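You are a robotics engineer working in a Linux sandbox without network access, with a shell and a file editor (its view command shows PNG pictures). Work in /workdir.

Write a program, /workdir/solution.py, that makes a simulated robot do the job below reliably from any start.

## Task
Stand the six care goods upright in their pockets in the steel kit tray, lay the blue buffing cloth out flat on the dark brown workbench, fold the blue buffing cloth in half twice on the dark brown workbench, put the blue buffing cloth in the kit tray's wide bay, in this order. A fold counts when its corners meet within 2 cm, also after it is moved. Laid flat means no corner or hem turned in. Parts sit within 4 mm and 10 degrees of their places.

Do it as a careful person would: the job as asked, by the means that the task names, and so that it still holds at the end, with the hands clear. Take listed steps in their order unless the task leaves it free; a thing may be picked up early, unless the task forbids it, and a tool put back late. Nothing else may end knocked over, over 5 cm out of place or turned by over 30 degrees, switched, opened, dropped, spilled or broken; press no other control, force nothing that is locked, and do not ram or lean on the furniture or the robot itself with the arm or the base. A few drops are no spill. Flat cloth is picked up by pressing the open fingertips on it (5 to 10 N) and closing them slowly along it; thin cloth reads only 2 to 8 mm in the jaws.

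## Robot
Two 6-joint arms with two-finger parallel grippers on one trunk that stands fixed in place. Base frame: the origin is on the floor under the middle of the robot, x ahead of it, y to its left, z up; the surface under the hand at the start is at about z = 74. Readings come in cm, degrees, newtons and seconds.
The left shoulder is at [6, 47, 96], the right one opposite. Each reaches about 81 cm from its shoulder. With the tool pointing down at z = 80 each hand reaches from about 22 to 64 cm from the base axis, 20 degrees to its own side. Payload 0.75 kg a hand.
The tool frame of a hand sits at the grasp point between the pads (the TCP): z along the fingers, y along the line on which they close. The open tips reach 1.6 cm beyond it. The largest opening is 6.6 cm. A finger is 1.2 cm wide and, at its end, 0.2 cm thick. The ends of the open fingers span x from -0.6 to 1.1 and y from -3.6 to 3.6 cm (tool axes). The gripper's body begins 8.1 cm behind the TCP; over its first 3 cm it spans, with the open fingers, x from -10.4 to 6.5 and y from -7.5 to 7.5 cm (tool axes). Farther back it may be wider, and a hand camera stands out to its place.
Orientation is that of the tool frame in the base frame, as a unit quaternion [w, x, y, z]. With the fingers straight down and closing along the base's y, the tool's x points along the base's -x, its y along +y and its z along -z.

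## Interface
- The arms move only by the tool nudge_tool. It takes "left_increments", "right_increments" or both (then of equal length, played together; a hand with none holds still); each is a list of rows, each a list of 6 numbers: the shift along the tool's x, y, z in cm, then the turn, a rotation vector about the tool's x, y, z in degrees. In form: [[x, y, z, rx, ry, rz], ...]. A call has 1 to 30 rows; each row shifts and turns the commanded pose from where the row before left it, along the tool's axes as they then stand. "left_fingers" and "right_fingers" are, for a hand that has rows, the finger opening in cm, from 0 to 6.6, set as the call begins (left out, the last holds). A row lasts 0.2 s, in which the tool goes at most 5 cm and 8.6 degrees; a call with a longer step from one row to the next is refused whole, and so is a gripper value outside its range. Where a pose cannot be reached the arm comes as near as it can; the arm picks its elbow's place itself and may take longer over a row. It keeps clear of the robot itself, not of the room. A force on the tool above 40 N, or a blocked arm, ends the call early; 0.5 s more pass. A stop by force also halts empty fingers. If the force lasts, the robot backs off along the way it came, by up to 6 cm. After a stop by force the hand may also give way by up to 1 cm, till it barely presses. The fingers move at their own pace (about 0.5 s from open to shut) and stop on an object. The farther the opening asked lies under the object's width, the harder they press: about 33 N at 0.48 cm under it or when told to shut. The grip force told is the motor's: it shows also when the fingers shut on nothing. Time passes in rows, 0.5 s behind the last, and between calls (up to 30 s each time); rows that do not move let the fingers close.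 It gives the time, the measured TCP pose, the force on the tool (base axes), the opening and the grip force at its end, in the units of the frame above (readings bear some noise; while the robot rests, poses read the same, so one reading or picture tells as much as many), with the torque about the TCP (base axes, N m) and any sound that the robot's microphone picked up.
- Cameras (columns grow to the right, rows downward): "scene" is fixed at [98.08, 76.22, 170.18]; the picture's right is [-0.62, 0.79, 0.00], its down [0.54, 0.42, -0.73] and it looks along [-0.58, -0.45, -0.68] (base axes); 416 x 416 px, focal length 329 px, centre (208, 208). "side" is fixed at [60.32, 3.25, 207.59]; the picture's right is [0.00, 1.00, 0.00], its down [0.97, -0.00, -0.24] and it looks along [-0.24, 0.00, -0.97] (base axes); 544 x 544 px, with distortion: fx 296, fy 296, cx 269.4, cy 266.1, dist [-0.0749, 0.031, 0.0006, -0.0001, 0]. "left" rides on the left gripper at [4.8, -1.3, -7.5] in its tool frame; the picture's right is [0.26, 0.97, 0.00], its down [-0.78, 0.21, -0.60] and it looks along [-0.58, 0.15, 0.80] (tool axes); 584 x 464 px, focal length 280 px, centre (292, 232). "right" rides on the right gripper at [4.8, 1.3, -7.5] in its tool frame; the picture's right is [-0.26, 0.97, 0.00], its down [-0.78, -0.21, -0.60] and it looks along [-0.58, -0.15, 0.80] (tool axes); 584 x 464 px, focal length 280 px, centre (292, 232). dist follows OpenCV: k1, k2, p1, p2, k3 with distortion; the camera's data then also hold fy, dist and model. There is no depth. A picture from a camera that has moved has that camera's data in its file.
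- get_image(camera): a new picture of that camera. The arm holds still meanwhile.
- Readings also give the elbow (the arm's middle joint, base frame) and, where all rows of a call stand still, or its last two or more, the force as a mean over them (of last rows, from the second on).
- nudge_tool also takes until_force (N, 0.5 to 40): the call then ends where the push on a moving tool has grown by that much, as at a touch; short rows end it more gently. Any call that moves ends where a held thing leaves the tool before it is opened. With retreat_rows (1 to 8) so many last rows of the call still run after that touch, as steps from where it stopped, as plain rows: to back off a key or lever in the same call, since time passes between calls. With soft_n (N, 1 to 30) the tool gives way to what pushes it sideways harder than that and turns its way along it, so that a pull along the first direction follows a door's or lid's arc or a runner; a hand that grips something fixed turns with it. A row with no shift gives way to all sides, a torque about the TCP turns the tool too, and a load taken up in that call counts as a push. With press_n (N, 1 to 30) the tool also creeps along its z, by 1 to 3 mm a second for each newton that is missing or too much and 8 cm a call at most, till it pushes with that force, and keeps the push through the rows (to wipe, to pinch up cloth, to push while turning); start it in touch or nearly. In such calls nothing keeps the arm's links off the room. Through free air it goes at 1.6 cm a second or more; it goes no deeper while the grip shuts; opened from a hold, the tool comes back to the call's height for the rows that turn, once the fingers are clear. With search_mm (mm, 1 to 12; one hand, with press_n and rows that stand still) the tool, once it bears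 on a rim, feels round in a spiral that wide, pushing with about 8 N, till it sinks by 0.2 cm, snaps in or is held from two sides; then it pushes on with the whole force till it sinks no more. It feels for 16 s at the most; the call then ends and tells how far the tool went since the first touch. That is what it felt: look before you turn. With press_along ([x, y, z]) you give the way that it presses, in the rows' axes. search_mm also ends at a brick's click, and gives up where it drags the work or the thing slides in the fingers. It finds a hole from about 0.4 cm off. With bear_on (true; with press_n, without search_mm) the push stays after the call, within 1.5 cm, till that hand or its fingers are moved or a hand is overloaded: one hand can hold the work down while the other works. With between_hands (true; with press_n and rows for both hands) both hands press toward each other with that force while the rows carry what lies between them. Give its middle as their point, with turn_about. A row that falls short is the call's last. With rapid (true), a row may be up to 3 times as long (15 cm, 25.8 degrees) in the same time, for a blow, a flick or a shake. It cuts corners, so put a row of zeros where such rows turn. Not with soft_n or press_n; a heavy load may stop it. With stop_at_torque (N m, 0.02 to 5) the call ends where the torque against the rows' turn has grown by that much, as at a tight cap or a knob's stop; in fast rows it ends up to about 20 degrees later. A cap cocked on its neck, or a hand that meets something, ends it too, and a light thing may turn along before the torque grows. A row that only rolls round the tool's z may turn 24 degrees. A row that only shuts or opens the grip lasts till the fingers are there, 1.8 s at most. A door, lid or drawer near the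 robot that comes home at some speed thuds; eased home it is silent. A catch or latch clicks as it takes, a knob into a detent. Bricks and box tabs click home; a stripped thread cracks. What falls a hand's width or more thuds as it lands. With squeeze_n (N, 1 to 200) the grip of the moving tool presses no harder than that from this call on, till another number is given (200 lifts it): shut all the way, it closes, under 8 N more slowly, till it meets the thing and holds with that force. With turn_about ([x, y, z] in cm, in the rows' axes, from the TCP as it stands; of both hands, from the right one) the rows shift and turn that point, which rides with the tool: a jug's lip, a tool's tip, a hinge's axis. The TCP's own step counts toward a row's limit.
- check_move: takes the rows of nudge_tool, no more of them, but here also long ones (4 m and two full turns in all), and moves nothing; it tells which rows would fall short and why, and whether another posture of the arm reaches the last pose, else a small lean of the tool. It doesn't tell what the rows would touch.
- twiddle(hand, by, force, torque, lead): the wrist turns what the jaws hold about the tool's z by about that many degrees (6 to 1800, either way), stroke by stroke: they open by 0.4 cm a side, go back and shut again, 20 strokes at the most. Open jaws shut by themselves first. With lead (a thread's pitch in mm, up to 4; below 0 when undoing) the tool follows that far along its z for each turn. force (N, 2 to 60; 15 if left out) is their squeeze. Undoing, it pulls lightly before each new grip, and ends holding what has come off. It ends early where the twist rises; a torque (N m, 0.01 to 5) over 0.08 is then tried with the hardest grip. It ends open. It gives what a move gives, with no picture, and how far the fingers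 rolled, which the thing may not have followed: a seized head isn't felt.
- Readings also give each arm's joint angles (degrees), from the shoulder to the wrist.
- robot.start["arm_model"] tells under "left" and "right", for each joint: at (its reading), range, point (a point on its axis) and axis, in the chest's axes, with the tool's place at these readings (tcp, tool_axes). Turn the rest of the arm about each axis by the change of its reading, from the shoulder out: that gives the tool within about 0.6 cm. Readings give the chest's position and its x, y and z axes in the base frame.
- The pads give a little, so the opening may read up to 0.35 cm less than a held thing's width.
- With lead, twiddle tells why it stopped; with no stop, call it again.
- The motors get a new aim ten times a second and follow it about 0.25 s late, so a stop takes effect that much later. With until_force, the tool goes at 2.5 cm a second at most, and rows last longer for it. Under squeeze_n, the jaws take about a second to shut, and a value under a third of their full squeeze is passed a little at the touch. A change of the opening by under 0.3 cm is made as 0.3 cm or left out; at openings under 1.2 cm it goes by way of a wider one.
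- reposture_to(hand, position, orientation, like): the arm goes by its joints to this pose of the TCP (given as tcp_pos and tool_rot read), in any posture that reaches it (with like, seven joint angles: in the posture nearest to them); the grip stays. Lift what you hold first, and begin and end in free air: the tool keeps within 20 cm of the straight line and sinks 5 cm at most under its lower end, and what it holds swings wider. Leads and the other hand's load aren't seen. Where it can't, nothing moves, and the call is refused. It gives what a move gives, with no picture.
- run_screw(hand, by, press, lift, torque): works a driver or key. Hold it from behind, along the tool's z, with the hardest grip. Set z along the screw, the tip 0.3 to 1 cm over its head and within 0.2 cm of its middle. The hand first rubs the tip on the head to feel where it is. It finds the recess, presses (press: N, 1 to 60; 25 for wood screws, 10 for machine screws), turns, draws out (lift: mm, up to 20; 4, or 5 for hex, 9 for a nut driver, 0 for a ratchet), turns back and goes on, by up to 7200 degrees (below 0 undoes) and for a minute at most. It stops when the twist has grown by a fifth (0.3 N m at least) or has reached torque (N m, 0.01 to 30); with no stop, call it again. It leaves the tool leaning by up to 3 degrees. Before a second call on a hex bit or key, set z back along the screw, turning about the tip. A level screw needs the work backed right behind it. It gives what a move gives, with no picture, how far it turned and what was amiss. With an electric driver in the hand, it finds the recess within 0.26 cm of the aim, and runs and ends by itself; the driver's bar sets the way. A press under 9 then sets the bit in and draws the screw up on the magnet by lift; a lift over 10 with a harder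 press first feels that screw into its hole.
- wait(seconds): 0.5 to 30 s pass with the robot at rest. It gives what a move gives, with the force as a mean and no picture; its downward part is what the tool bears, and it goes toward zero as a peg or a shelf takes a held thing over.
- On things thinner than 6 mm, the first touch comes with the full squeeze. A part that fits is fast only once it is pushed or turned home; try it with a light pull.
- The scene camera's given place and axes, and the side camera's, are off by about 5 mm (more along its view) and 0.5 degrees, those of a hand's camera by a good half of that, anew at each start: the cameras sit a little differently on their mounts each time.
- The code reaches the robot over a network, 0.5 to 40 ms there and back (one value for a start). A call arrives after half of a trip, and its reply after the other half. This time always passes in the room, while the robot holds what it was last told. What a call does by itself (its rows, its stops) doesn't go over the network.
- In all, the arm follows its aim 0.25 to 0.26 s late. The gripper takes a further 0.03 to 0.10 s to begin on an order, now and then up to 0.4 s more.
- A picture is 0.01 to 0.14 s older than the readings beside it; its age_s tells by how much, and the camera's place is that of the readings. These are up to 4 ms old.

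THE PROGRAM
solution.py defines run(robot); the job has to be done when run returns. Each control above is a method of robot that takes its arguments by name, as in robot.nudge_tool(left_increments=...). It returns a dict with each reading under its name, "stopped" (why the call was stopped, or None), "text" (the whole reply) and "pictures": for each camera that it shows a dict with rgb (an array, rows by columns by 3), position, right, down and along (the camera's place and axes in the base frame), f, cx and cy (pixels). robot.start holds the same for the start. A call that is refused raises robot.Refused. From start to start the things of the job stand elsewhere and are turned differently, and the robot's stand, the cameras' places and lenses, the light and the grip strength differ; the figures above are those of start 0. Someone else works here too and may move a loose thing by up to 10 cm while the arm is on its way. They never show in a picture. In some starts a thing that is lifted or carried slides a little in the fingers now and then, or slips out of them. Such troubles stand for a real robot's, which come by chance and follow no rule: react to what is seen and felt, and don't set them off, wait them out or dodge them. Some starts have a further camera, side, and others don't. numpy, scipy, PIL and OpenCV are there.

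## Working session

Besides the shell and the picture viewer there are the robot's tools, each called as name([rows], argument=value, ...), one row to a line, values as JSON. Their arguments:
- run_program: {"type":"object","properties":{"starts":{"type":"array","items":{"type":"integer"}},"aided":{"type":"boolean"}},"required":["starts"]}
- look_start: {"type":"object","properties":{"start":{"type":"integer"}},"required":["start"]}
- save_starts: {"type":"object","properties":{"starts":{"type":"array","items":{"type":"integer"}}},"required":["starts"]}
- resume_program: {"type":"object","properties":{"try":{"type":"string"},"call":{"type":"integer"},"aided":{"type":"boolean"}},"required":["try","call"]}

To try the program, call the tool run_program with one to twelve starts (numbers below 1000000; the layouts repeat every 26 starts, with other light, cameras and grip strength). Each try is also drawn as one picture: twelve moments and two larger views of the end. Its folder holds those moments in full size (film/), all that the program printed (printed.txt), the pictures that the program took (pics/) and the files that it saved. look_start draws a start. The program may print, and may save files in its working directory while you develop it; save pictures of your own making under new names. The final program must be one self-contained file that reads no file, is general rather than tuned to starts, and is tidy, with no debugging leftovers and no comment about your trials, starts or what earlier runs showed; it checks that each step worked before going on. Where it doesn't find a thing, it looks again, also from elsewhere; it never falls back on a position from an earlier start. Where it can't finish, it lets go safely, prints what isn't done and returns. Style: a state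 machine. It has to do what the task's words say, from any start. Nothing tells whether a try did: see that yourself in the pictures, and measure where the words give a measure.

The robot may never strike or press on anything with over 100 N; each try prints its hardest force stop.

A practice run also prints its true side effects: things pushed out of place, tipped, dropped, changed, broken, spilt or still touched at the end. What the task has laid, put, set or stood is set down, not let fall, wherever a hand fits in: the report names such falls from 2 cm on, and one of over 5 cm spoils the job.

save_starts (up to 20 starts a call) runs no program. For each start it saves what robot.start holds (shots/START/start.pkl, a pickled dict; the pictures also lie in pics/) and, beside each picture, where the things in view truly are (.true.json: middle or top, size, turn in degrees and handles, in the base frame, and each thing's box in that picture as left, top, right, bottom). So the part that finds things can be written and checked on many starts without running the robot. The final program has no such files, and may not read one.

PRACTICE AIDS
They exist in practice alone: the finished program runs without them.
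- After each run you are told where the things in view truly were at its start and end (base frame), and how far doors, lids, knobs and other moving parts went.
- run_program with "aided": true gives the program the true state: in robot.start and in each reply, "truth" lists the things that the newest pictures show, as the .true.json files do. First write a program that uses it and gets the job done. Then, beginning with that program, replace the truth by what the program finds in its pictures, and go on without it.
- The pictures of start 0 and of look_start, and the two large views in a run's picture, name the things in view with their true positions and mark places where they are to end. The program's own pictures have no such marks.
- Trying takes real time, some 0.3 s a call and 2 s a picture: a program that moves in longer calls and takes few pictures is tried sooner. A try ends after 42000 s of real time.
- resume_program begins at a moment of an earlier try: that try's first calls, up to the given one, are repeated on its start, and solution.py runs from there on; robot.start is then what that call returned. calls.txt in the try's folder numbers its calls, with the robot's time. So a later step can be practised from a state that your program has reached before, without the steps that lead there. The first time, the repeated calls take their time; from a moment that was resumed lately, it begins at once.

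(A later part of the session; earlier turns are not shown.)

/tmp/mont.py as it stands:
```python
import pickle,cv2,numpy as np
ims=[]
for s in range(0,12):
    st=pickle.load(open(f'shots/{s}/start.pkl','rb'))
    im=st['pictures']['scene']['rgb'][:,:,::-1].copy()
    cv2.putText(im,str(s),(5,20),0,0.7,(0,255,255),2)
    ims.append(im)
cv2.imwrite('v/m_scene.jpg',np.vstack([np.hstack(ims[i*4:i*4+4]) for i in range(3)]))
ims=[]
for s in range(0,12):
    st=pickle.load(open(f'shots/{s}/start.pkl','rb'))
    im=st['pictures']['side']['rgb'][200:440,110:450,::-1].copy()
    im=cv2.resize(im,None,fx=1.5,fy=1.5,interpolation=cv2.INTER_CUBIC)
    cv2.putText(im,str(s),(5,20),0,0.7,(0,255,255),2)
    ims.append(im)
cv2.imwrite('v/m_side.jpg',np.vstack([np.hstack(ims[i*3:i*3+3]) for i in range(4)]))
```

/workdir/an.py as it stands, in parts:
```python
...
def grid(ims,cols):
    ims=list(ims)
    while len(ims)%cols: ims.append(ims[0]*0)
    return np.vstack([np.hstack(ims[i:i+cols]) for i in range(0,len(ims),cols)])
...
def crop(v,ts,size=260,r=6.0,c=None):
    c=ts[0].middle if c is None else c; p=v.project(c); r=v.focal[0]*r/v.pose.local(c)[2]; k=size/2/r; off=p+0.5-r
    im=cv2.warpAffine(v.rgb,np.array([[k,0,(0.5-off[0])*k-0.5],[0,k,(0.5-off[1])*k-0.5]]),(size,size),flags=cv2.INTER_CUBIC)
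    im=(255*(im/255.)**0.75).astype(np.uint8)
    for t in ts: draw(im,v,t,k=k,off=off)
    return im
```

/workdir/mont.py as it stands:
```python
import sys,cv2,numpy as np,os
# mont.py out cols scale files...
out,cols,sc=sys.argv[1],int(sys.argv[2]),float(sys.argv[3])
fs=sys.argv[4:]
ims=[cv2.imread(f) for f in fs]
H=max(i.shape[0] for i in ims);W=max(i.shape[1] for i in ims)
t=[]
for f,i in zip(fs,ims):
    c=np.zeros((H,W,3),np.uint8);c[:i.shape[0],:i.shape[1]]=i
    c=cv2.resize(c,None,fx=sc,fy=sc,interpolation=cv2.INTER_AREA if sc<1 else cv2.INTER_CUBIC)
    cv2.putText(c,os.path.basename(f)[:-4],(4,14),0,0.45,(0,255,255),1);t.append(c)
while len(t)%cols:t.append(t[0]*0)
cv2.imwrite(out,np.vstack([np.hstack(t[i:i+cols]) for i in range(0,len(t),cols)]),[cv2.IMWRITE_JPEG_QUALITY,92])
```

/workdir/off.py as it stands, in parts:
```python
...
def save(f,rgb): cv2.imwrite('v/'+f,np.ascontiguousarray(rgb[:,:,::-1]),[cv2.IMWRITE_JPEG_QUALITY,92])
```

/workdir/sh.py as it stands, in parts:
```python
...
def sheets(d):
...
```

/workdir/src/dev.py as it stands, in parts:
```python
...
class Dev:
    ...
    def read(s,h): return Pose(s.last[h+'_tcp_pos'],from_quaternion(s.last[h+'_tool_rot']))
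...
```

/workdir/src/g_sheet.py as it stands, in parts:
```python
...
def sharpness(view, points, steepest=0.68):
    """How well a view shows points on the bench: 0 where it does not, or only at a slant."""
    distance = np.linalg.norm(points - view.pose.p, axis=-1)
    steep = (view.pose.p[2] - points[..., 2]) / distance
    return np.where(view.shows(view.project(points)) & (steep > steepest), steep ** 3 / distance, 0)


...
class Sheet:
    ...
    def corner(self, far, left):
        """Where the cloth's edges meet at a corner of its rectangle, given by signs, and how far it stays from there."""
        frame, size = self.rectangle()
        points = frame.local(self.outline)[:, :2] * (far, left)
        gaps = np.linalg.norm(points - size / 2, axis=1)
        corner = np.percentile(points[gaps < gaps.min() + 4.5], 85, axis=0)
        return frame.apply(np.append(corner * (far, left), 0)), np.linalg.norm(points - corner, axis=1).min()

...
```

run_program(starts=[15,16,27,50], aided=true)

```text
start 15: the program ran to its end; ended at 2211 s after 1332 calls; force stops 1, the hardest at 57 N; side effects: none; picture: runs/121_start15/film.png
truly, at the start (base frame, cm): steel kit tray middle [37.5, 45.7, 75.4], turned -100.0 degrees; polish bottle middle [56.2, 37.0, 78.4], turned -89.0 degrees; wax jar middle [56.8, 50.9, 76.0], turned -13.0 degrees; buffing bar middle [52.1, 65.1, 77.1], turned 89.0 degrees; buffing bar middle [70.7, 49.6, 77.1], turned -101.0 degrees; scouring block middle [66.9, 33.3, 76.3], turned -114.0 degrees; hand brush middle [69.6, 19.5, 76.5], turned 134.0 degrees; blue buffing cloth middle [42.7, 9.1, 76.2], its own corners [[48.1, 5.5, 74.1], [55.9, 10.2, 74.1], [49.6, 7.3, 74.2], [28.5, 9.1, 74.1]], 23% lying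 open; dark brown workbench top [60.0, -10.5, 74.0], turned -90.0 degrees; kit tray's wide bay top [36.9, 42.2, 74.4], turned -100.0 degrees
truly, at the end (base frame, cm):

start 16: the program ran to its end; ended at 1431 s after 866 calls; force stops 0; side effects: none; picture: runs/121_start16/film.png
truly, at the start (base frame, cm): steel kit tray middle [34.8, 27.7, 75.4], turned -94.0 degrees; polish bottle middle [60.8, 35.6, 78.4], turned 33.0 degrees; wax jar middle [56.3, -10.8, 76.0], turned -121.0 degrees; buffing bar middle [72.9, 17.8, 77.1], turned -3.0 degrees; buffing bar middle [54.7, -3.9, 77.1], turned -138.0 degrees; scouring block middle [55.8, 27.9, 76.3], turned -172.0 degrees; hand brush middle [53.1, 3.6, 76.5], turned -171.0 degrees; blue buffing cloth middle [32.7, -15.0, 76.1], its own corners [[36.3, -20.0, 74.2], [45.0, -14.5, 74.1], [36.3, -21.1, 77.5], [22.2, -10.8, 74.1]], 18% lying open; dark brown workbench top [55.0, -35.5, 74.0], turned -90.0 degrees; kit tray's wide bay top [34.5, 24.2, 74.4], turned -94.0 degrees; washer middle [65.8, -39.7, 76.0], turned -90.0 degrees; washer middle [68.0, -41.3, 76.8], turned -90.0 degrees
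truly, at the end (base frame, cm): steel kit tray middle [34.1, 27.9, 75.4], turned -93.0 degrees; polish bottle middle [24.9, 38.0, 78.8], turned 26.0 degrees; wax jar middle [30.4, 37.7, 76.4], turned -138.0 degrees; buffing bar middle [35.7, 35.6, 77.5], turned -3.0 degrees; buffing bar middle [35.8, 39.2, 77.5], turned -93.0 degrees; scouring block middle [40.1, 37.2, 76.7], turned -94.0 degrees; hand brush middle [44.2, 36.9, 76.9], turned -93.0 degrees; blue buffing cloth middle [30.4, -15.1, 74.8], its own corners [[35.0, -4.5, 74.6], [35.4, -4.9, 75.5], [34.5, -5.4, 76.8], [27.4, -14.4, 76.3]], 26% lying open; dark brown workbench top [55.0, -35.5, 74.0], turned -90.0 degrees; kit tray's wide bay top [33.9, 24.4, 74.4], turned -93.0 degrees

start 27: the program ran to its end; ended at 1370 s after 848 calls; force stops 0; side effects: none; picture: runs/121_start27/film.png
truly, at the start (base frame, cm): steel kit tray middle [37.1, 32.0, 75.4], turned -91.0 degrees; polish bottle middle [59.5, 35.2, 78.4], turned -171.0 degrees; wax jar middle [62.9, 8.6, 76.0], turned -174.0 degrees; buffing bar middle [72.6, 32.4, 77.1], turned -46.0 degrees; buffing bar middle [60.2, 19.6, 77.1], turned 83.0 degrees; scouring block middle [75.7, 38.5, 76.3], turned 22.0 degrees; hand brush middle [60.2, 27.6, 76.5], turned -128.0 degrees; blue buffing cloth middle [47.2, -7.3, 76.7], its own corners [[48.4, -13.7, 74.2], [57.3, -13.3, 74.1], [50.3, -12.5, 79.3], [38.9, 1.7, 74.1]], 17% lying open; dark brown workbench top [60.0, -30.5, 74.0], turned -90.0 degrees; kit tray's wide bay top [37.0, 28.5, 74.4], turned -91.0 degrees
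truly, at the end (base frame, cm): steel kit tray middle [36.9, 32.3, 75.4], turned -91.0 degrees; polish bottle middle [27.6, 42.0, 78.8], turned 176.0 degrees; wax jar middle [33.1, 41.9, 76.4], turned -113.0 degrees; buffing bar middle [38.3, 43.6, 77.5], turned -91.0 degrees; buffing bar middle [38.3, 40.0, 77.5], turned 88.0 degrees; scouring block middle [42.6, 41.8, 76.7], turned 89.0 degrees; hand brush middle [46.9, 41.5, 76.9], turned -92.0 degrees; blue buffing cloth middle [48.9, -5.3, 74.2], its own corners [[35.2, -25.3, 74.1], [63.3, -24.0, 74.1], [62.6, 13.8, 74.1], [35.3, 12.5, 76.2]], 97% lying open; dark brown workbench top [60.0, -30.5, 74.0], turned -90.0 degrees; kit tray's wide bay top [36.8, 28.8, 74.4], turned -91.0 degrees

start 50: the program ran to its end; ended at 1406 s after 864 calls; force stops 0; side effects: none; picture: runs/121_start50/film.png
truly, at the start (base frame, cm): steel kit tray middle [32.7, 21.2, 75.4], turned 94.0 degrees; polish bottle middle [65.9, 4.4, 78.4], turned 145.0 degrees; wax jar middle [55.1, 22.5, 76.0], turned 0.0 degrees; buffing bar middle [65.5, 19.4, 77.1], turned -86.0 degrees; buffing bar middle [50.4, 12.0, 77.1], turned 24.0 degrees; scouring block middle [62.0, -16.1, 76.3], turned 90.0 degrees; hand brush middle [52.9, -13.1, 76.5], turned -100.0 degrees; blue buffing cloth middle [40.1, -21.0, 76.4], its own corners [[41.5, -27.6, 74.2], [52.3, -26.6, 74.1], [43.6, -25.3, 79.9], [31.8, -11.6, 74.1]], 20% lying open; dark brown workbench top [50.0, -40.5, 74.0], turned -90.0 degrees; kit tray's wide bay top [32.4, 24.6, 74.4], turned 94.0 degrees; sleeve nut middle [62.8, -42.5, 76.3], turned 36.0 degrees; sleeve nut middle [64.6, -41.7, 76.4], turned -83.0 degrees; blind rivet middle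 [64.0, -40.1, 76.3], turned -117.0 degrees; washer middle [63.0, -46.3, 76.8], turned -90.0 degrees; sleeve nut middle [66.8, -40.6, 76.3], turned -16.0 degrees; wide washer middle [65.7, -43.0, 76.0], turned 131.0 degrees
truly, at the end (base frame, cm): steel kit tray middle [32.7, 21.6, 75.4], turned 94.0 degrees; polish bottle middle [42.8, 12.9, 78.8], turned 33.0 degrees; wax jar middle [37.4, 12.3, 76.4], turned 8.0 degrees; buffing bar middle [31.9, 13.9, 77.5], turned -86.0 degrees; buffing bar middle [32.3, 10.1, 77.5], turned 4.0 degrees; scouring block middle [28.0, 11.7, 76.7], turned 95.0 degrees; hand brush middle [23.6, 11.3, 76.9], turned -86.0 degrees; blue buffing cloth middle [40.6, -14.7, 74.2], its own corners [[52.7, 5.9, 75.0], [24.8, 2.6, 74.1], [27.6, -34.4, 74.4], [55.8, -32.7, 74.1]], 98% lying open; dark brown workbench top [50.0, -40.5, 74.0], turned -90.0 degrees; kit tray's wide bay top [32.4, 25.1, 74.4], turned 94.0 degrees; polishing cloth middle [49.3, -78.2, 74.1], its own corners [[40.4, -71.0, 74.2], [42.1, -86.6, 74.1], [57.8, -85.2, 74.1], [56.1, -69.6, 74.1]], 100% lying open
```

```bash
cd /workdir; cat > cl.sh <<'E'
#!/bin/bash
# cl.sh RUN [pattern] [width]: cloth log
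for d in runs/$1_start*; do echo "== $d"; sed -n '/KEPT chart_bench\|REVIVED/,$p' $d/out.txt | grep -E "${2:-TRUE decide|shape|VERDICT|GATE|TROUBLE|STOPPED|PULL|FINAL|END|real}" | sed 's/array//g; s/  */ /g; s/\[\[.*\]\] gaps/gaps/; s/TRUE decide //' | cut -c1-${3:-110}; done
E
chmod +x cl.sh; ./cl.sh 121 'TRUE decide|VERDICT|GATE|TROUBLE|STOPPED|PULL|FINAL|END|real' | sed 's/ gaps.*//' | sed -E 's/^\[[0-9]+ [0-9]+s\] (VERDICT|GATE)/\1/' | tr '\n' ' ' | sed 's/==/\n==/g; s/VERDICT //g; s/open //g; s/ top [0-9.]*//g' | cut -c1-1800
```

```text
== runs/121_start15 [386 552s] not seen [433 644s] not seen [452 675s] STOPPED nudge_tool stopped in row 3 (left hand): the held thing left the tool; the commanded pose i [453 675s] TROUBLE spread stopped in row 3 (left hand): the held thing left the tool; the commanded pose is no [468 705s] not seen [512 776s] not seen [557 850s] not seen [593 916s] not seen [640 998s] not seen [656 1024s] STOPPED nudge_tool stopped in row 1 (right hand): the held thing left the tool; the commanded pose [657 1025s] TROUBLE spread stopped in row 1 (right hand): the held thing left the tool; the commanded pose is  [674 1052s] not seen [690 1080s] STOPPED nudge_tool stopped in row 1 (right hand): the held thing left the tool; the commanded pose [691 1081s] TROUBLE spread stopped in row 1 (right hand): the held thing left the tool; the commanded pose is  [707 1102s] not seen [745 1169s] not seen [787 1244s] not seen [796 1256s] STOPPED nudge_tool stopped in row 1 (left hand): the held thing left the tool; the commanded pose  [797 1257s] TROUBLE spread stopped in row 1 (left hand): the held thing left the tool; the commanded pose is n [808 1275s] not seen [842 1339s] not seen [886 1416s] not seen [924 1489s] not seen [965 1566s] not seen [985 1601s] STOPPED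 nudge_tool stopped in row 3 (right hand): the held thing left the tool; the commanded pose [986 1602s] TROUBLE spread stopped in row 3 (right hand): the held thing left the tool; the commanded pose is  [1003 1629s] not seen [1049 1709s] not seen [1093 1792s] not seen [1131 1853s] not seen [1169 1926s] not seen [1186 1955s] STOPPED nudge_tool stopped in row 1 (left hand): the held thing left the tool; the commanded pose [1187 1956s] TROUBLE spread stopped in row 1 (left hand): the held thing left the tool; the commanded pose is  [1204 198
== runs/121_start16 [349 505s] 0.18 spread [349 505s] TROUBLE cramped [ 34.47 -13.71 74. ] [349 505s] PULL [([22.6, -7. , 74. ])] right [40. -8.5] -1 [368 543s] 0.45 spread [368 543s] TROUBLE cramped [40.1 -7.22 74. ] [368 543s] PULL [([59.6 , -7.62, 74. ])] right [46. -8.5] -1 [391 589s] 0.43 spread [430 658s] 0.55 spread [472 741s] 0.82 spread [515 811s] 0.9 spread [538 850s] TROUBLE spread the right hand does not get hold of the cloth [549 864s] 0.91 spread [584 942s] 0.93 spread [623 1016s] 0.97 spread [660 1078s] 0.95 spread [700 1149s] 0.96 spread [737 1218s] 0.94 spread [775 1294s] 0.98 fold_once [805 1353s] 0.51 fold_again [825 1379s] TROUBLE fold_again the fingers do not hold all the layers [834 1389s] 0.51 fold_again [865 1426s] 0.26 stow GATE quarter [866 1431s] END [] {'spread': 12, 'pull': 2, 'trouble': 2, 'first fold': 1, 'second fold': 2} [866 1431s] real 2506.9850194454193 
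== runs/121_start27 [304 397s] 0.17 spread [314 415s] TROUBLE spread the left hand does not reach the cloth [323 429s] 0.18 spread [361 497s] 0.48 spread [402 567s] 0.86 spread [422 598s] STOPPED nudge_tool stopped in row 1 (left hand): the held thing left the tool; the commanded pose i [423 598s] TROUBLE spread stopped in row 1 (left hand): the held thing left the tool; the commanded pose is no [436 620s] 0.86 spread [451 647s] STOPPED nudge_tool stopped in row 1 (left hand): the held thing left the tool; the commanded pose i [452 648s] TROUBLE spread stopped in row 1 (left hand): the held thing left the tool; the commanded pose is no [465 670s] 0.85 spread [503 742s] 0.95 spread [541 807s] 0.95 spread [580 883s] 0.95 spread [621 954s] 0.96 spread [657 1024s] 0.93 spread [696 1094s] 0.94 spread [733 1164s] 0.94 spread [773 1242s] 0.94 spread [791 1266s] STOPPED nudge_tool stopped in row 1 (right hand): the held thing left the tool; the commanded pose [792 1267s] TROUBLE spread stopped in row 1 (right hand): the held thing left the tool; the commanded pose is  [805 1284s] 0.95 spread [847 1365s] 0.97 spread [848 1370s] END [] {'spread': 15, 'trouble': 4} [848 1370s] real 2516.2245943546295 
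== runs/121_start50 [346 469s] 0.2 spread [384 531s] 0.55 spread [419 599s] 0.55 spread [425 608s] STOPPED nudge_tool stopped in row 1 (right hand): the held thing left the tool; the commanded pose  [426 608s] TROUBLE spread stopped in row 1 (right hand): the held thing left the tool; the commanded pose is n [433 615s] 0.55 spread [470 683s] 0.45 spread [482 706s] TROUBLE spread the left hand does not reach the cloth [493 725s] 0.45 spread [493 725s] TROUBLE cramped [ 59.2 -16.64 74. ] [493 725s] PULL [([64.4, 4.4, 74. ])] left [43. -7.] -1 [496 737s] TROUBLE pull the left hand does not reach the cloth [504 753s] 0.45 spread [504 753s] TROUBLE cramped [ 59.22 -16.66 74. ] [504 753s] PULL [([ 42.6, -31.8, 74. ])] right [ 41.5 -10. ] -1 [523 794s] 0.49 spread [558 863s] 0.85 spread [598 941s] 0.95 spread [635 1015s] 0.95 spread [667 1047s] TROUBLE spread the right hand does not get hold of the cloth [676 1058s] 0.95 spread [717 1132s] 0.98 spread [725 1143s] STOPPED nudge_tool stopped in row 1 (right hand): the held thing left the tool; the commanded pose [726 1144s] TROUBLE spread stopped in row 1 (right hand): the held thing left the tool; the commanded pose is  [735 1155s] 0.97 spread [776 1229s] 0.92 spread [823 1324s] 0.95 spread [863 1400s] 0.98 spread [864 1406s] END [] {'spread': 16, 'trouble': 5, 'pull': 2} [864 1406s] real 3618.2327432632446 
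```

```bash
cd /workdir && python3 mont.py v/a.jpg 7 0.85 runs/121_start27/sheet_*.jpg runs/121_start50/sheet_*.jpg; python3 mont.py v/b.jpg 7 0.85 runs/121_start16/sheet_*.jpg runs/121_start15/sheet_*.jpg; ls runs/121_start15/sheet_* | wc -l
```

```text
25
```

View /workdir/v/a.jpg

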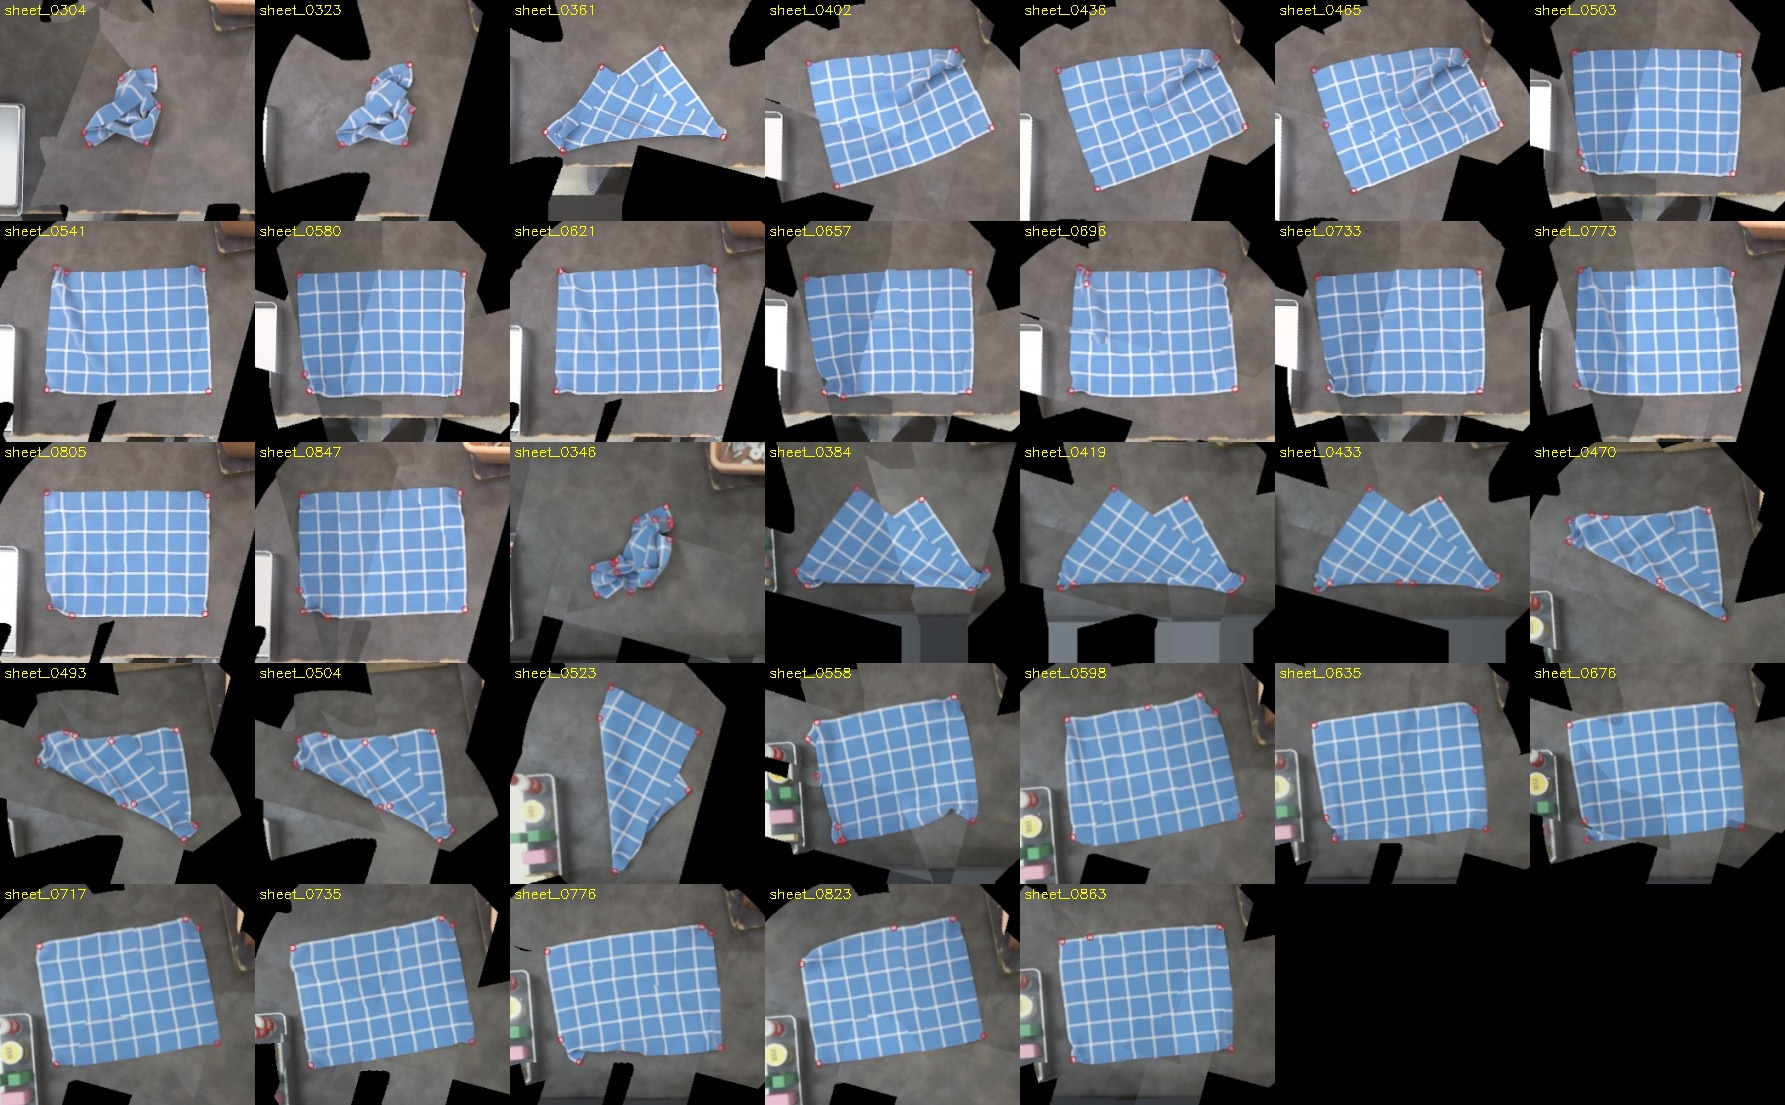

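```bash
cd /workdir
sed -n '/^\[465/,/^\[700/p' runs/121_start27/out.txt | grep -E 'plan|pinched|TRUE|offset|shape' | sed 's/array//g; s/  */ /g; s/gaps.*//' | cut -c1-170 | head -60
cat > t.py <<'E'
exec(open('sh.py').read())
ims=[]
for s in list(sheets('121_start27'))[6:]:
    for far in (1,-1):
      for left in (1,-1):
        c=s.corner(far,left)[0]; v=max(s.views,key=lambda v:sharpness(v,c[None])[0]); ims.append(crop(v,[],180,6,c))
save('a.jpg',grid(ims,8))
E
python3 t.py
```

```text
[465 670s] TRUE decide open 0.85 top 77.2 [[46.2, -31.3, 0.1], [62.4, -24.1, 0.1], [58.5, 13.3, 1.1], [31.0, 3.5, 0.1]] 
[465 670s] shape [30.24 38.73] [3.97 2.59]
[465 670s] plan [31.2 3.17] [ 46.8 -31.6] [(([32.95, 1.17]), 24, 0.0), (([ 46.3 , -28.85]), 24, 0.0)] lay [43. -5.5] 0 -1 hang 28.0 cost 0.6
[467 673s] offset [-0.2 0.89] misfit 1.0 cloth 25
[475 683s] pinched right 0.24
[477 690s] offset [-0.38 -0.59] misfit 0.9 cloth 34
[485 702s] pinched left 0.27
[491 712s] TRUE hang open 0.17 top 106.9 [[65.3, -21.1, 27.9], [65.8, -24.0, 6.8], [68.7, 12.2, 7.8], [65.3, 10.4, 30.3]] 
[503 742s] TRUE decide open 0.95 top 75.4 [[27.5, -23.3, 0.1], [56.3, -24.8, 0.1], [56.5, 14.2, 0.9], [29.2, 12.7, 0.3]] 
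[503 742s] shape [29.71 39.3 ] [1.34 1.14]
[503 742s] plan [56.37 14.2 ] [ 56. -24.52] [(([55.62, 11.7 ]), -1, 13.0), (([ 55.25, -22.02]), -1, 0.0)] lay [47.5 -5.5] 0 1 hang 28.0 cost 1.0
[505 746s] offset [0.22 0.26] misfit 0.8 cloth 31
[515 760s] pinched right 0.29
[517 766s] offset [ 1.31 -1.74] misfit 2.0 cloth 27
[524 775s] pinched left 0.22
[529 784s] TRUE hang open 0.17 top 106.3 [[25.0, -24.5, 5.8], [27.4, -20.3, 28.7], [26.1, 9.7, 30.5], [24.2, 13.4, 6.7]] 
[541 807s] TRUE decide open 0.95 top 76.2 [[33.4, -25.9, 0.1], [62.3, -24.2, 0.1], [62.5, 10.6, 0.7], [33.6, 13.1, 0.5]] 
[541 807s] shape [30.23 38.84] [1.58 1.12]
[541 807s] plan [33.65 13. ] [ 33.2 -25.17] [(([34.15, 10.25]), -1, 0.0), (([ 34.2 , -22.67]), -1, 0.0)] lay [43. -5.5] 0 -1 hang 28.0 cost 0.6
[543 811s] offset [ 0.24 -0.24] misfit 0.3 cloth 32
[552 825s] pinched right 0.29
[554 830s] offset [-0.97 -1.72] misfit 1.5 cloth 25
[562 843s] pinched left 0.27
[568 853s] TRUE hang open 0.14 top 106.7 [[65.2, -19.7, 28.1], [66.1, -23.2, 6.0], [70.1, 13.5, 7.8], [65.4, 10.3, 29.8]] 
[580 883s] TRUE decide open 0.95 top 75.6 [[28.0, -23.2, 0.1], [56.8, -24.5, 0.1], [56.4, 14.8, 0.1], [29.3, 12.6, 0.3]] 
[580 883s] shape [29.72 39.25] [1.21 1.29]
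[580 883s] plan [56.18 14.4 ] [ 56.42 -24.38] [(([55.68, 11.9 ]), 0, 13.0), (([ 55.67, -21.63]), 0, 0.0)] lay [47.5 -5.5] 0 1 hang 28.0 cost 1.0
[582 887s] offset [0.21 0.32] misfit 0.5 cloth 31
[592 901s] pinched right 0.27
[594 907s] offset [ 1.3 -1.83] misfit 1.7 cloth 27
[602 921s] pinched left 0.19
[609 931s] TRUE hang open 0.15 top 106.1 [[24.9, -24.8, 6.1], [27.5, -21.2, 28.8], [26.4, 10.7, 30.3], [23.2, 11.7, 4.0]] 
[621 954s] TRUE decide open 0.96 top 75.7 [[33.9, -26.6, 0.1], [62.6, -25.2, 0.1], [62.5, 11.3, 0.2], [33.5, 12.3, 0.9]] 
[621 954s] shape [30.02 39.11] [1.33 0.82]
[621 954s] plan [33.22 12.4 ] [ 33.92 -26.12] [(([34.22, 9.65]), 1, 0.0), (([ 34.67, -23.62]), 1, 0.0)] lay [43. -5.5] 0 -1 hang 28.0 cost 0.6
[623 958s] offset [ 0.25 -0.28] misfit 0.5 cloth 33
[631 971s] pinched right 0.3
[633 976s] offset [-0.66 -1.84] misfit 1.8 cloth 21
[640 984s] pinched left 0.24
[645 993s] TRUE hang open 0.17 top 107.1 [[65.4, -20.5, 28.3], [66.0, -22.6, 6.4], [68.5, 15.1, 9.5], [64.7, 10.7, 29.4]] 
[657 1024s] TRUE decide open 0.93 top 75.8 [[28.0, -23.5, 0.1], [56.9, -23.6, 0.1], [55.0, 15.6, 0.1], [28.2, 11.3, 0.3]] 
[657 1024s] shape [29.59 39.33] [2. 1.67]
[657 1024s] plan [54.98 15.22] [ 56.3 -23.4] [(([54.23, 12.72]), 2, 7.0), (([ 55.8, -20.9]), 2, 1.0)] lay [47.5 -5.5] 0 1 hang 28.0 cost 1.0
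[659 1028s] offset [0.22 0.28] misfit 0.6 cloth 32
[668 1041s] pinched right 0.27
[670 1047s] offset [ 1.7 -1.57] misfit 1.4 cloth 29
[679 1061s] pinched left 0.29
[684 1070s] TRUE hang open 0.18 top 106.5 [[22.9, -24.2, 6.3], [26.8, -21.3, 29.4], [26.4, 9.8, 30.4], [23.8, 13.9, 7.3]] 
[696 1094s] TRUE decide open 0.94 top 76.1 [[34.4, -26.1, 0.1], [61.7, -23.6, 0.1], [62.5, 11.6, 0.9], [34.0, 13.0, 1.3]] 
[696 1094s] shape [30.34 39.23] [1.88 1.14]
[696 1094s] plan [34.19 12.79] [ 34.52 -25.72] [(([34.94, 10.04]), 0, 0.0), (([ 35.27, -23.22]), 0, 0.0)] lay [43. -5.5] 0 -1 hang 28.0 cost 0.6
[698 1098s] offset [-0.02 0.21] misfit 0.4 cloth 31
[706 1111s] pinched right 0.27
[708 1116s] offset [-1.13 -1.39] misfit 2.2 cloth 26
[716 1125s] pinched left 0.26
[721 1134s] TRUE hang open 0.17 top 107.2 [[65.6, -20.2, 28.7], [65.9, -22.3, 6.3], [67.6, 14.7, 9.7], [64.6, 10.7, 29.5]] 
[733 1164s] TRUE decide open 0.94 top 76.0 [[28.0, -23.6, 0.1], [56.7, -23.2, 0.1], [55.1, 15.3, 0.1], [29.1, 12.4, 0.8]] 
[733 1164s] shape [29.49 39.21] [1.91 1.1 ]
[733 1164s] plan [54.97 15. ] [ 56.3 -23. ] [(([54.22, 12.5 ]), 2, 8.0), (([ 55.8, -20.5]), 2, 1.0)] lay [47.5 -5.5] 0 1 hang 28.0 cost 1.0
[735 1168s] offset [0.1 0.24] misfit 0.7 cloth 33
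```

View /workdir/v/a.jpg

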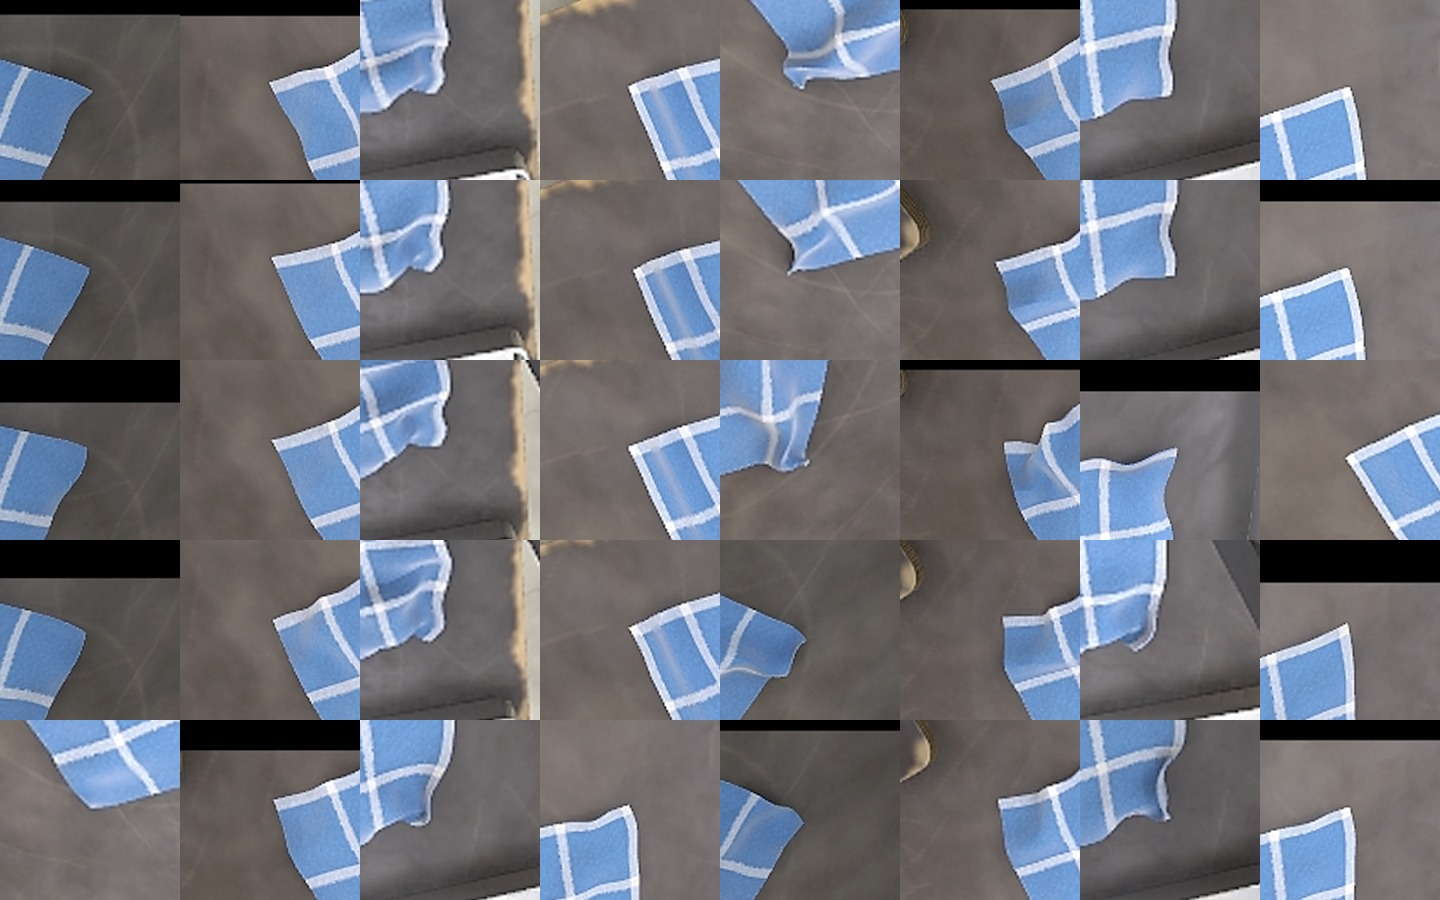

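View /workdir/v/b.jpg

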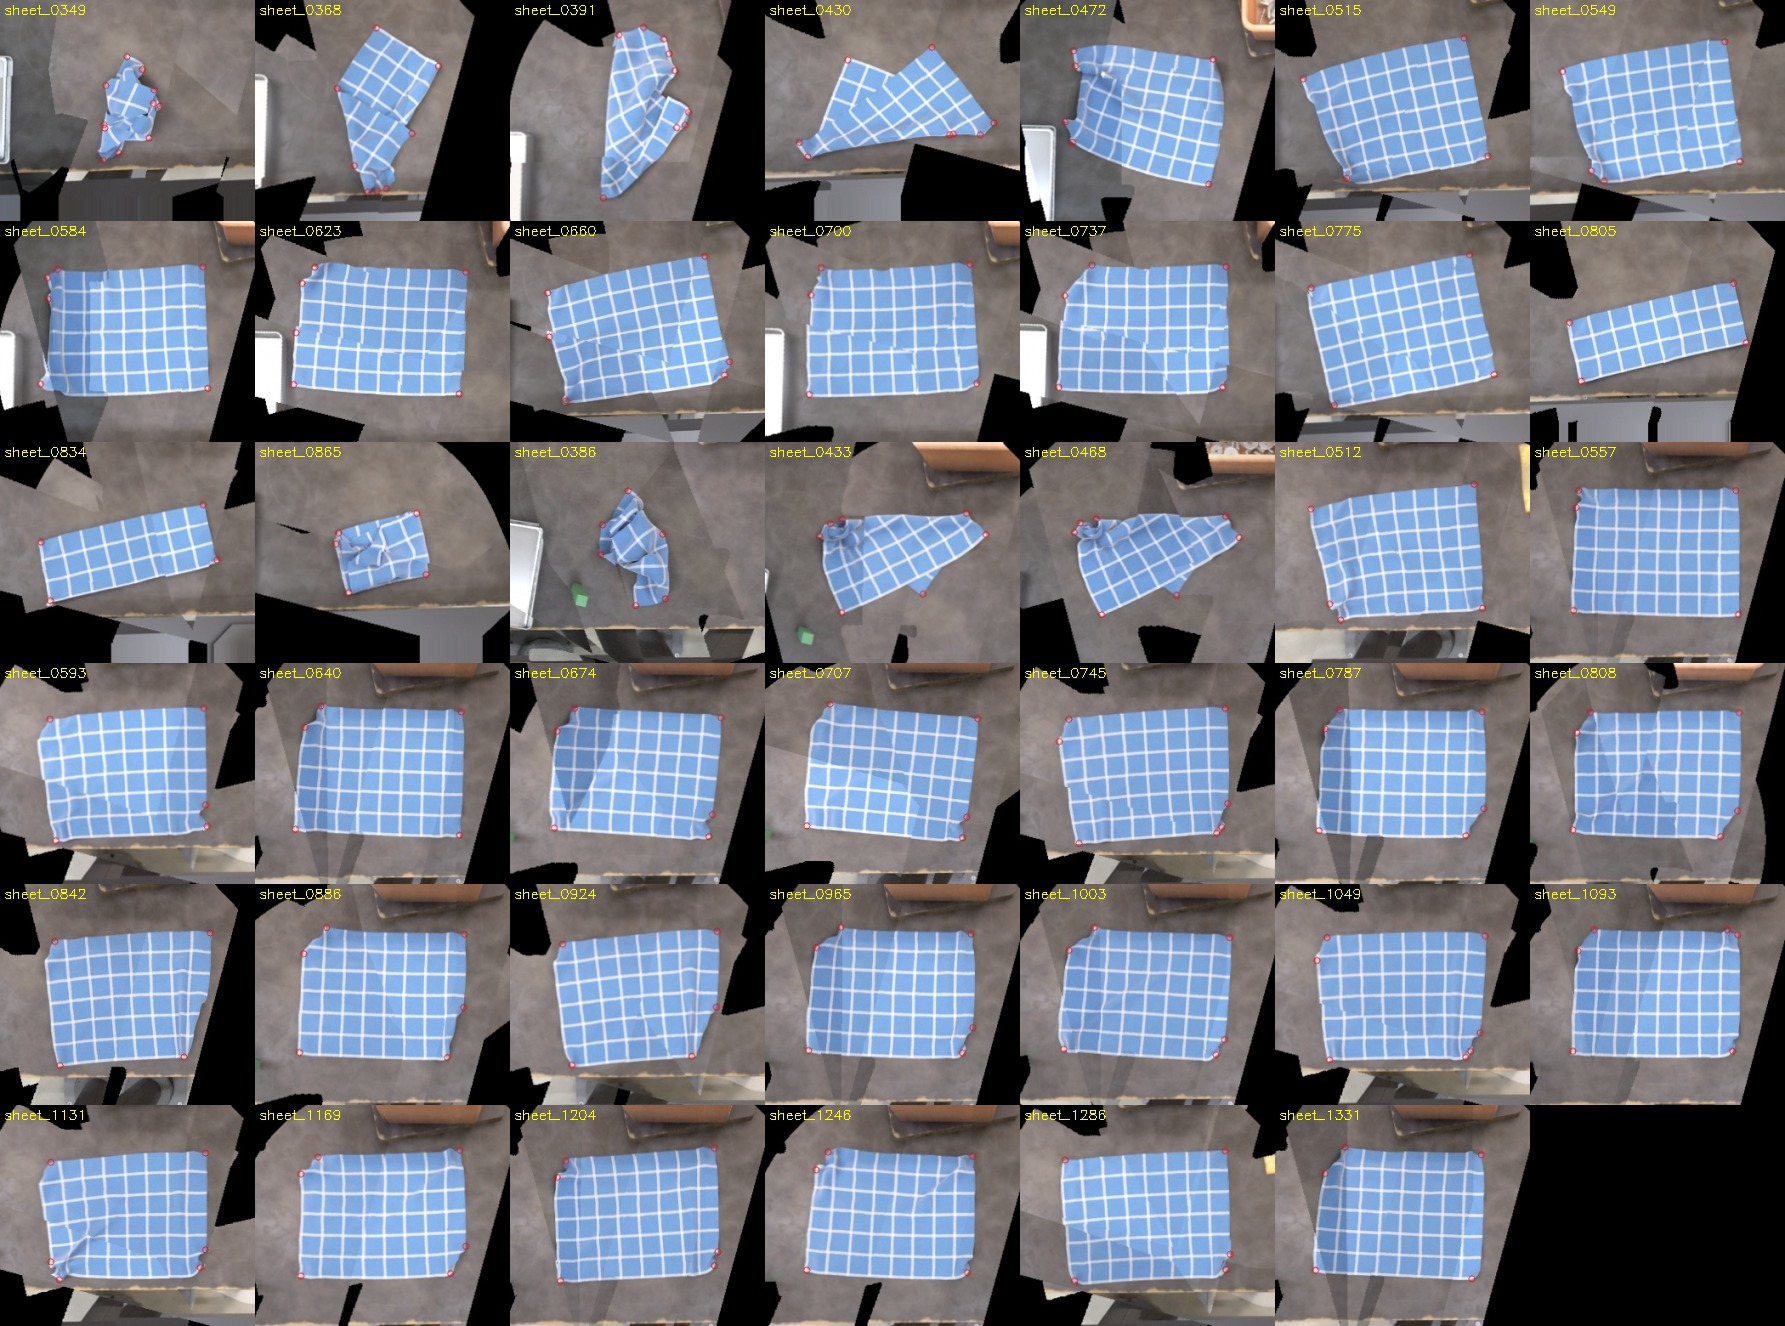

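```bash
cd /workdir && for s in 15 27 50 16; do echo == $s; sed -n '/KEPT chart_bench/,$p' runs/121_start$s/out.txt | grep -B2 -E 'STOPPED|does not' | grep -v '^--' | sed 's/array//g; s/  */ /g; s/nudge_tool stopped //; s/; the comm.*//' | grep -v 'TROUBLE spread stopped' | cut -c1-110 | head -27; done; grep -h "STOPPED" runs/121_start15/out.txt | grep -v "held thing" | cut -c1-200
```

```text
== 15
[451 673s] EXTRA nudge_tool {'stops so far': '1, the hardest at 57 N'}
[452 675s] EXTRA nudge_tool {'stops so far': '1, the hardest at 57 N', 'stopped in row 3 (left hand)': 'the he
[452 675s] STOPPED in row 3 (left hand): the held thing left the tool
[655 1023s] EXTRA nudge_tool {'stops so far': '1, the hardest at 57 N'}
[656 1024s] EXTRA nudge_tool {'stops so far': '1, the hardest at 57 N', 'stopped in row 1 (right hand)': 'the 
[656 1024s] STOPPED in row 1 (right hand): the held thing left the tool
[689 1079s] EXTRA nudge_tool {'stops so far': '1, the hardest at 57 N'}
[690 1080s] EXTRA nudge_tool {'stops so far': '1, the hardest at 57 N', 'stopped in row 1 (right hand)': 'the 
[690 1080s] STOPPED in row 1 (right hand): the held thing left the tool
[795 1255s] EXTRA nudge_tool {'stops so far': '1, the hardest at 57 N'}
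[796 1256s] EXTRA nudge_tool {'stops so far': '1, the hardest at 57 N', 'stopped in row 1 (left hand)': 'the h
[796 1256s] STOPPED in row 1 (left hand): the held thing left the tool
[984 1600s] EXTRA nudge_tool {'stops so far': '1, the hardest at 57 N'}
[985 1601s] EXTRA nudge_tool {'stops so far': '1, the hardest at 57 N', 'stopped in row 3 (right hand)': 'the 
[985 1601s] STOPPED in row 3 (right hand): the held thing left the tool
[1185 1954s] EXTRA nudge_tool {'stops so far': '1, the hardest at 57 N'}
[1186 1955s] EXTRA nudge_tool {'stops so far': '1, the hardest at 57 N', 'stopped in row 1 (left hand)': 'the 
[1186 1955s] STOPPED in row 1 (left hand): the held thing left the tool
== 27
[312 409s] pinched right 0.19
[314 415s] offset [-0.17 -1.1 ] misfit 5.9 cloth 22
[314 415s] TROUBLE spread the left hand does not reach the cloth
[420 595s] pressed left lean 0.0 [-0.1 0.1 0. ] F 10.9
[422 598s] EXTRA nudge_tool {'stopped in row 1 (left hand)': 'the held thing left the tool
[422 598s] STOPPED in row 1 (left hand): the held thing left the tool
[449 644s] pressed left lean 0.0 [0.1 0. 0. ] F 12.2
[451 647s] EXTRA nudge_tool {'stopped in row 1 (left hand)': 'the held thing left the tool
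[451 647s] STOPPED in row 1 (left hand): the held thing left the tool
[789 1264s] pressed right lean 0.0 [-0.3 -0.2 -0. ] F 19.2
[791 1266s] EXTRA nudge_tool {'stopped in row 1 (right hand)': 'the held thing left the tool
[791 1266s] STOPPED in row 1 (right hand): the held thing left the tool
== 50
[423 605s] pressed right lean 0.0 [-0.2 -0.2 0.3] F 20.0
[425 608s] EXTRA nudge_tool {'stopped in row 1 (right hand)': 'the held thing left the tool
[425 608s] STOPPED in row 1 (right hand): the held thing left the tool
[480 699s] pinched right 0.28
[482 706s] offset [ 0.47 -2.1 ] misfit 5.4 cloth 21
[482 706s] TROUBLE spread the left hand does not reach the cloth
[493 725s] PULL [([64.4, 4.4, 74. ])] left [43. -7.] -1
[496 737s] offset [ 0.08 -1.28] misfit 4.4 cloth 26
[496 737s] TROUBLE pull the left hand does not reach the cloth
[663 1043s] pressed right lean 0.0 [0.7 0.1 2.1] F 25.8
[667 1047s] pinched right 0.0
[667 1047s] TROUBLE spread the right hand does not get hold of the cloth
[723 1141s] pressed right lean 0.0 [-0.1 -0. 0.3] F 20.2
[725 1143s] EXTRA nudge_tool {'stopped in row 1 (right hand)': 'the held thing left the tool
[725 1143s] STOPPED in row 1 (right hand): the held thing left the tool
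== 16
[534 842s] pressed right lean 0.0 [-0.1 -0.1 0. ] F 1.0
[538 850s] pinched right 0.0
[538 850s] TROUBLE spread the right hand does not get hold of the cloth
[338 459s] STOPPED nudge_tool stopped in row 6 (left hand): the force on the tool passed its limit at 57 N (the readings are from after the stop); the commanded pose is now the measured one
```

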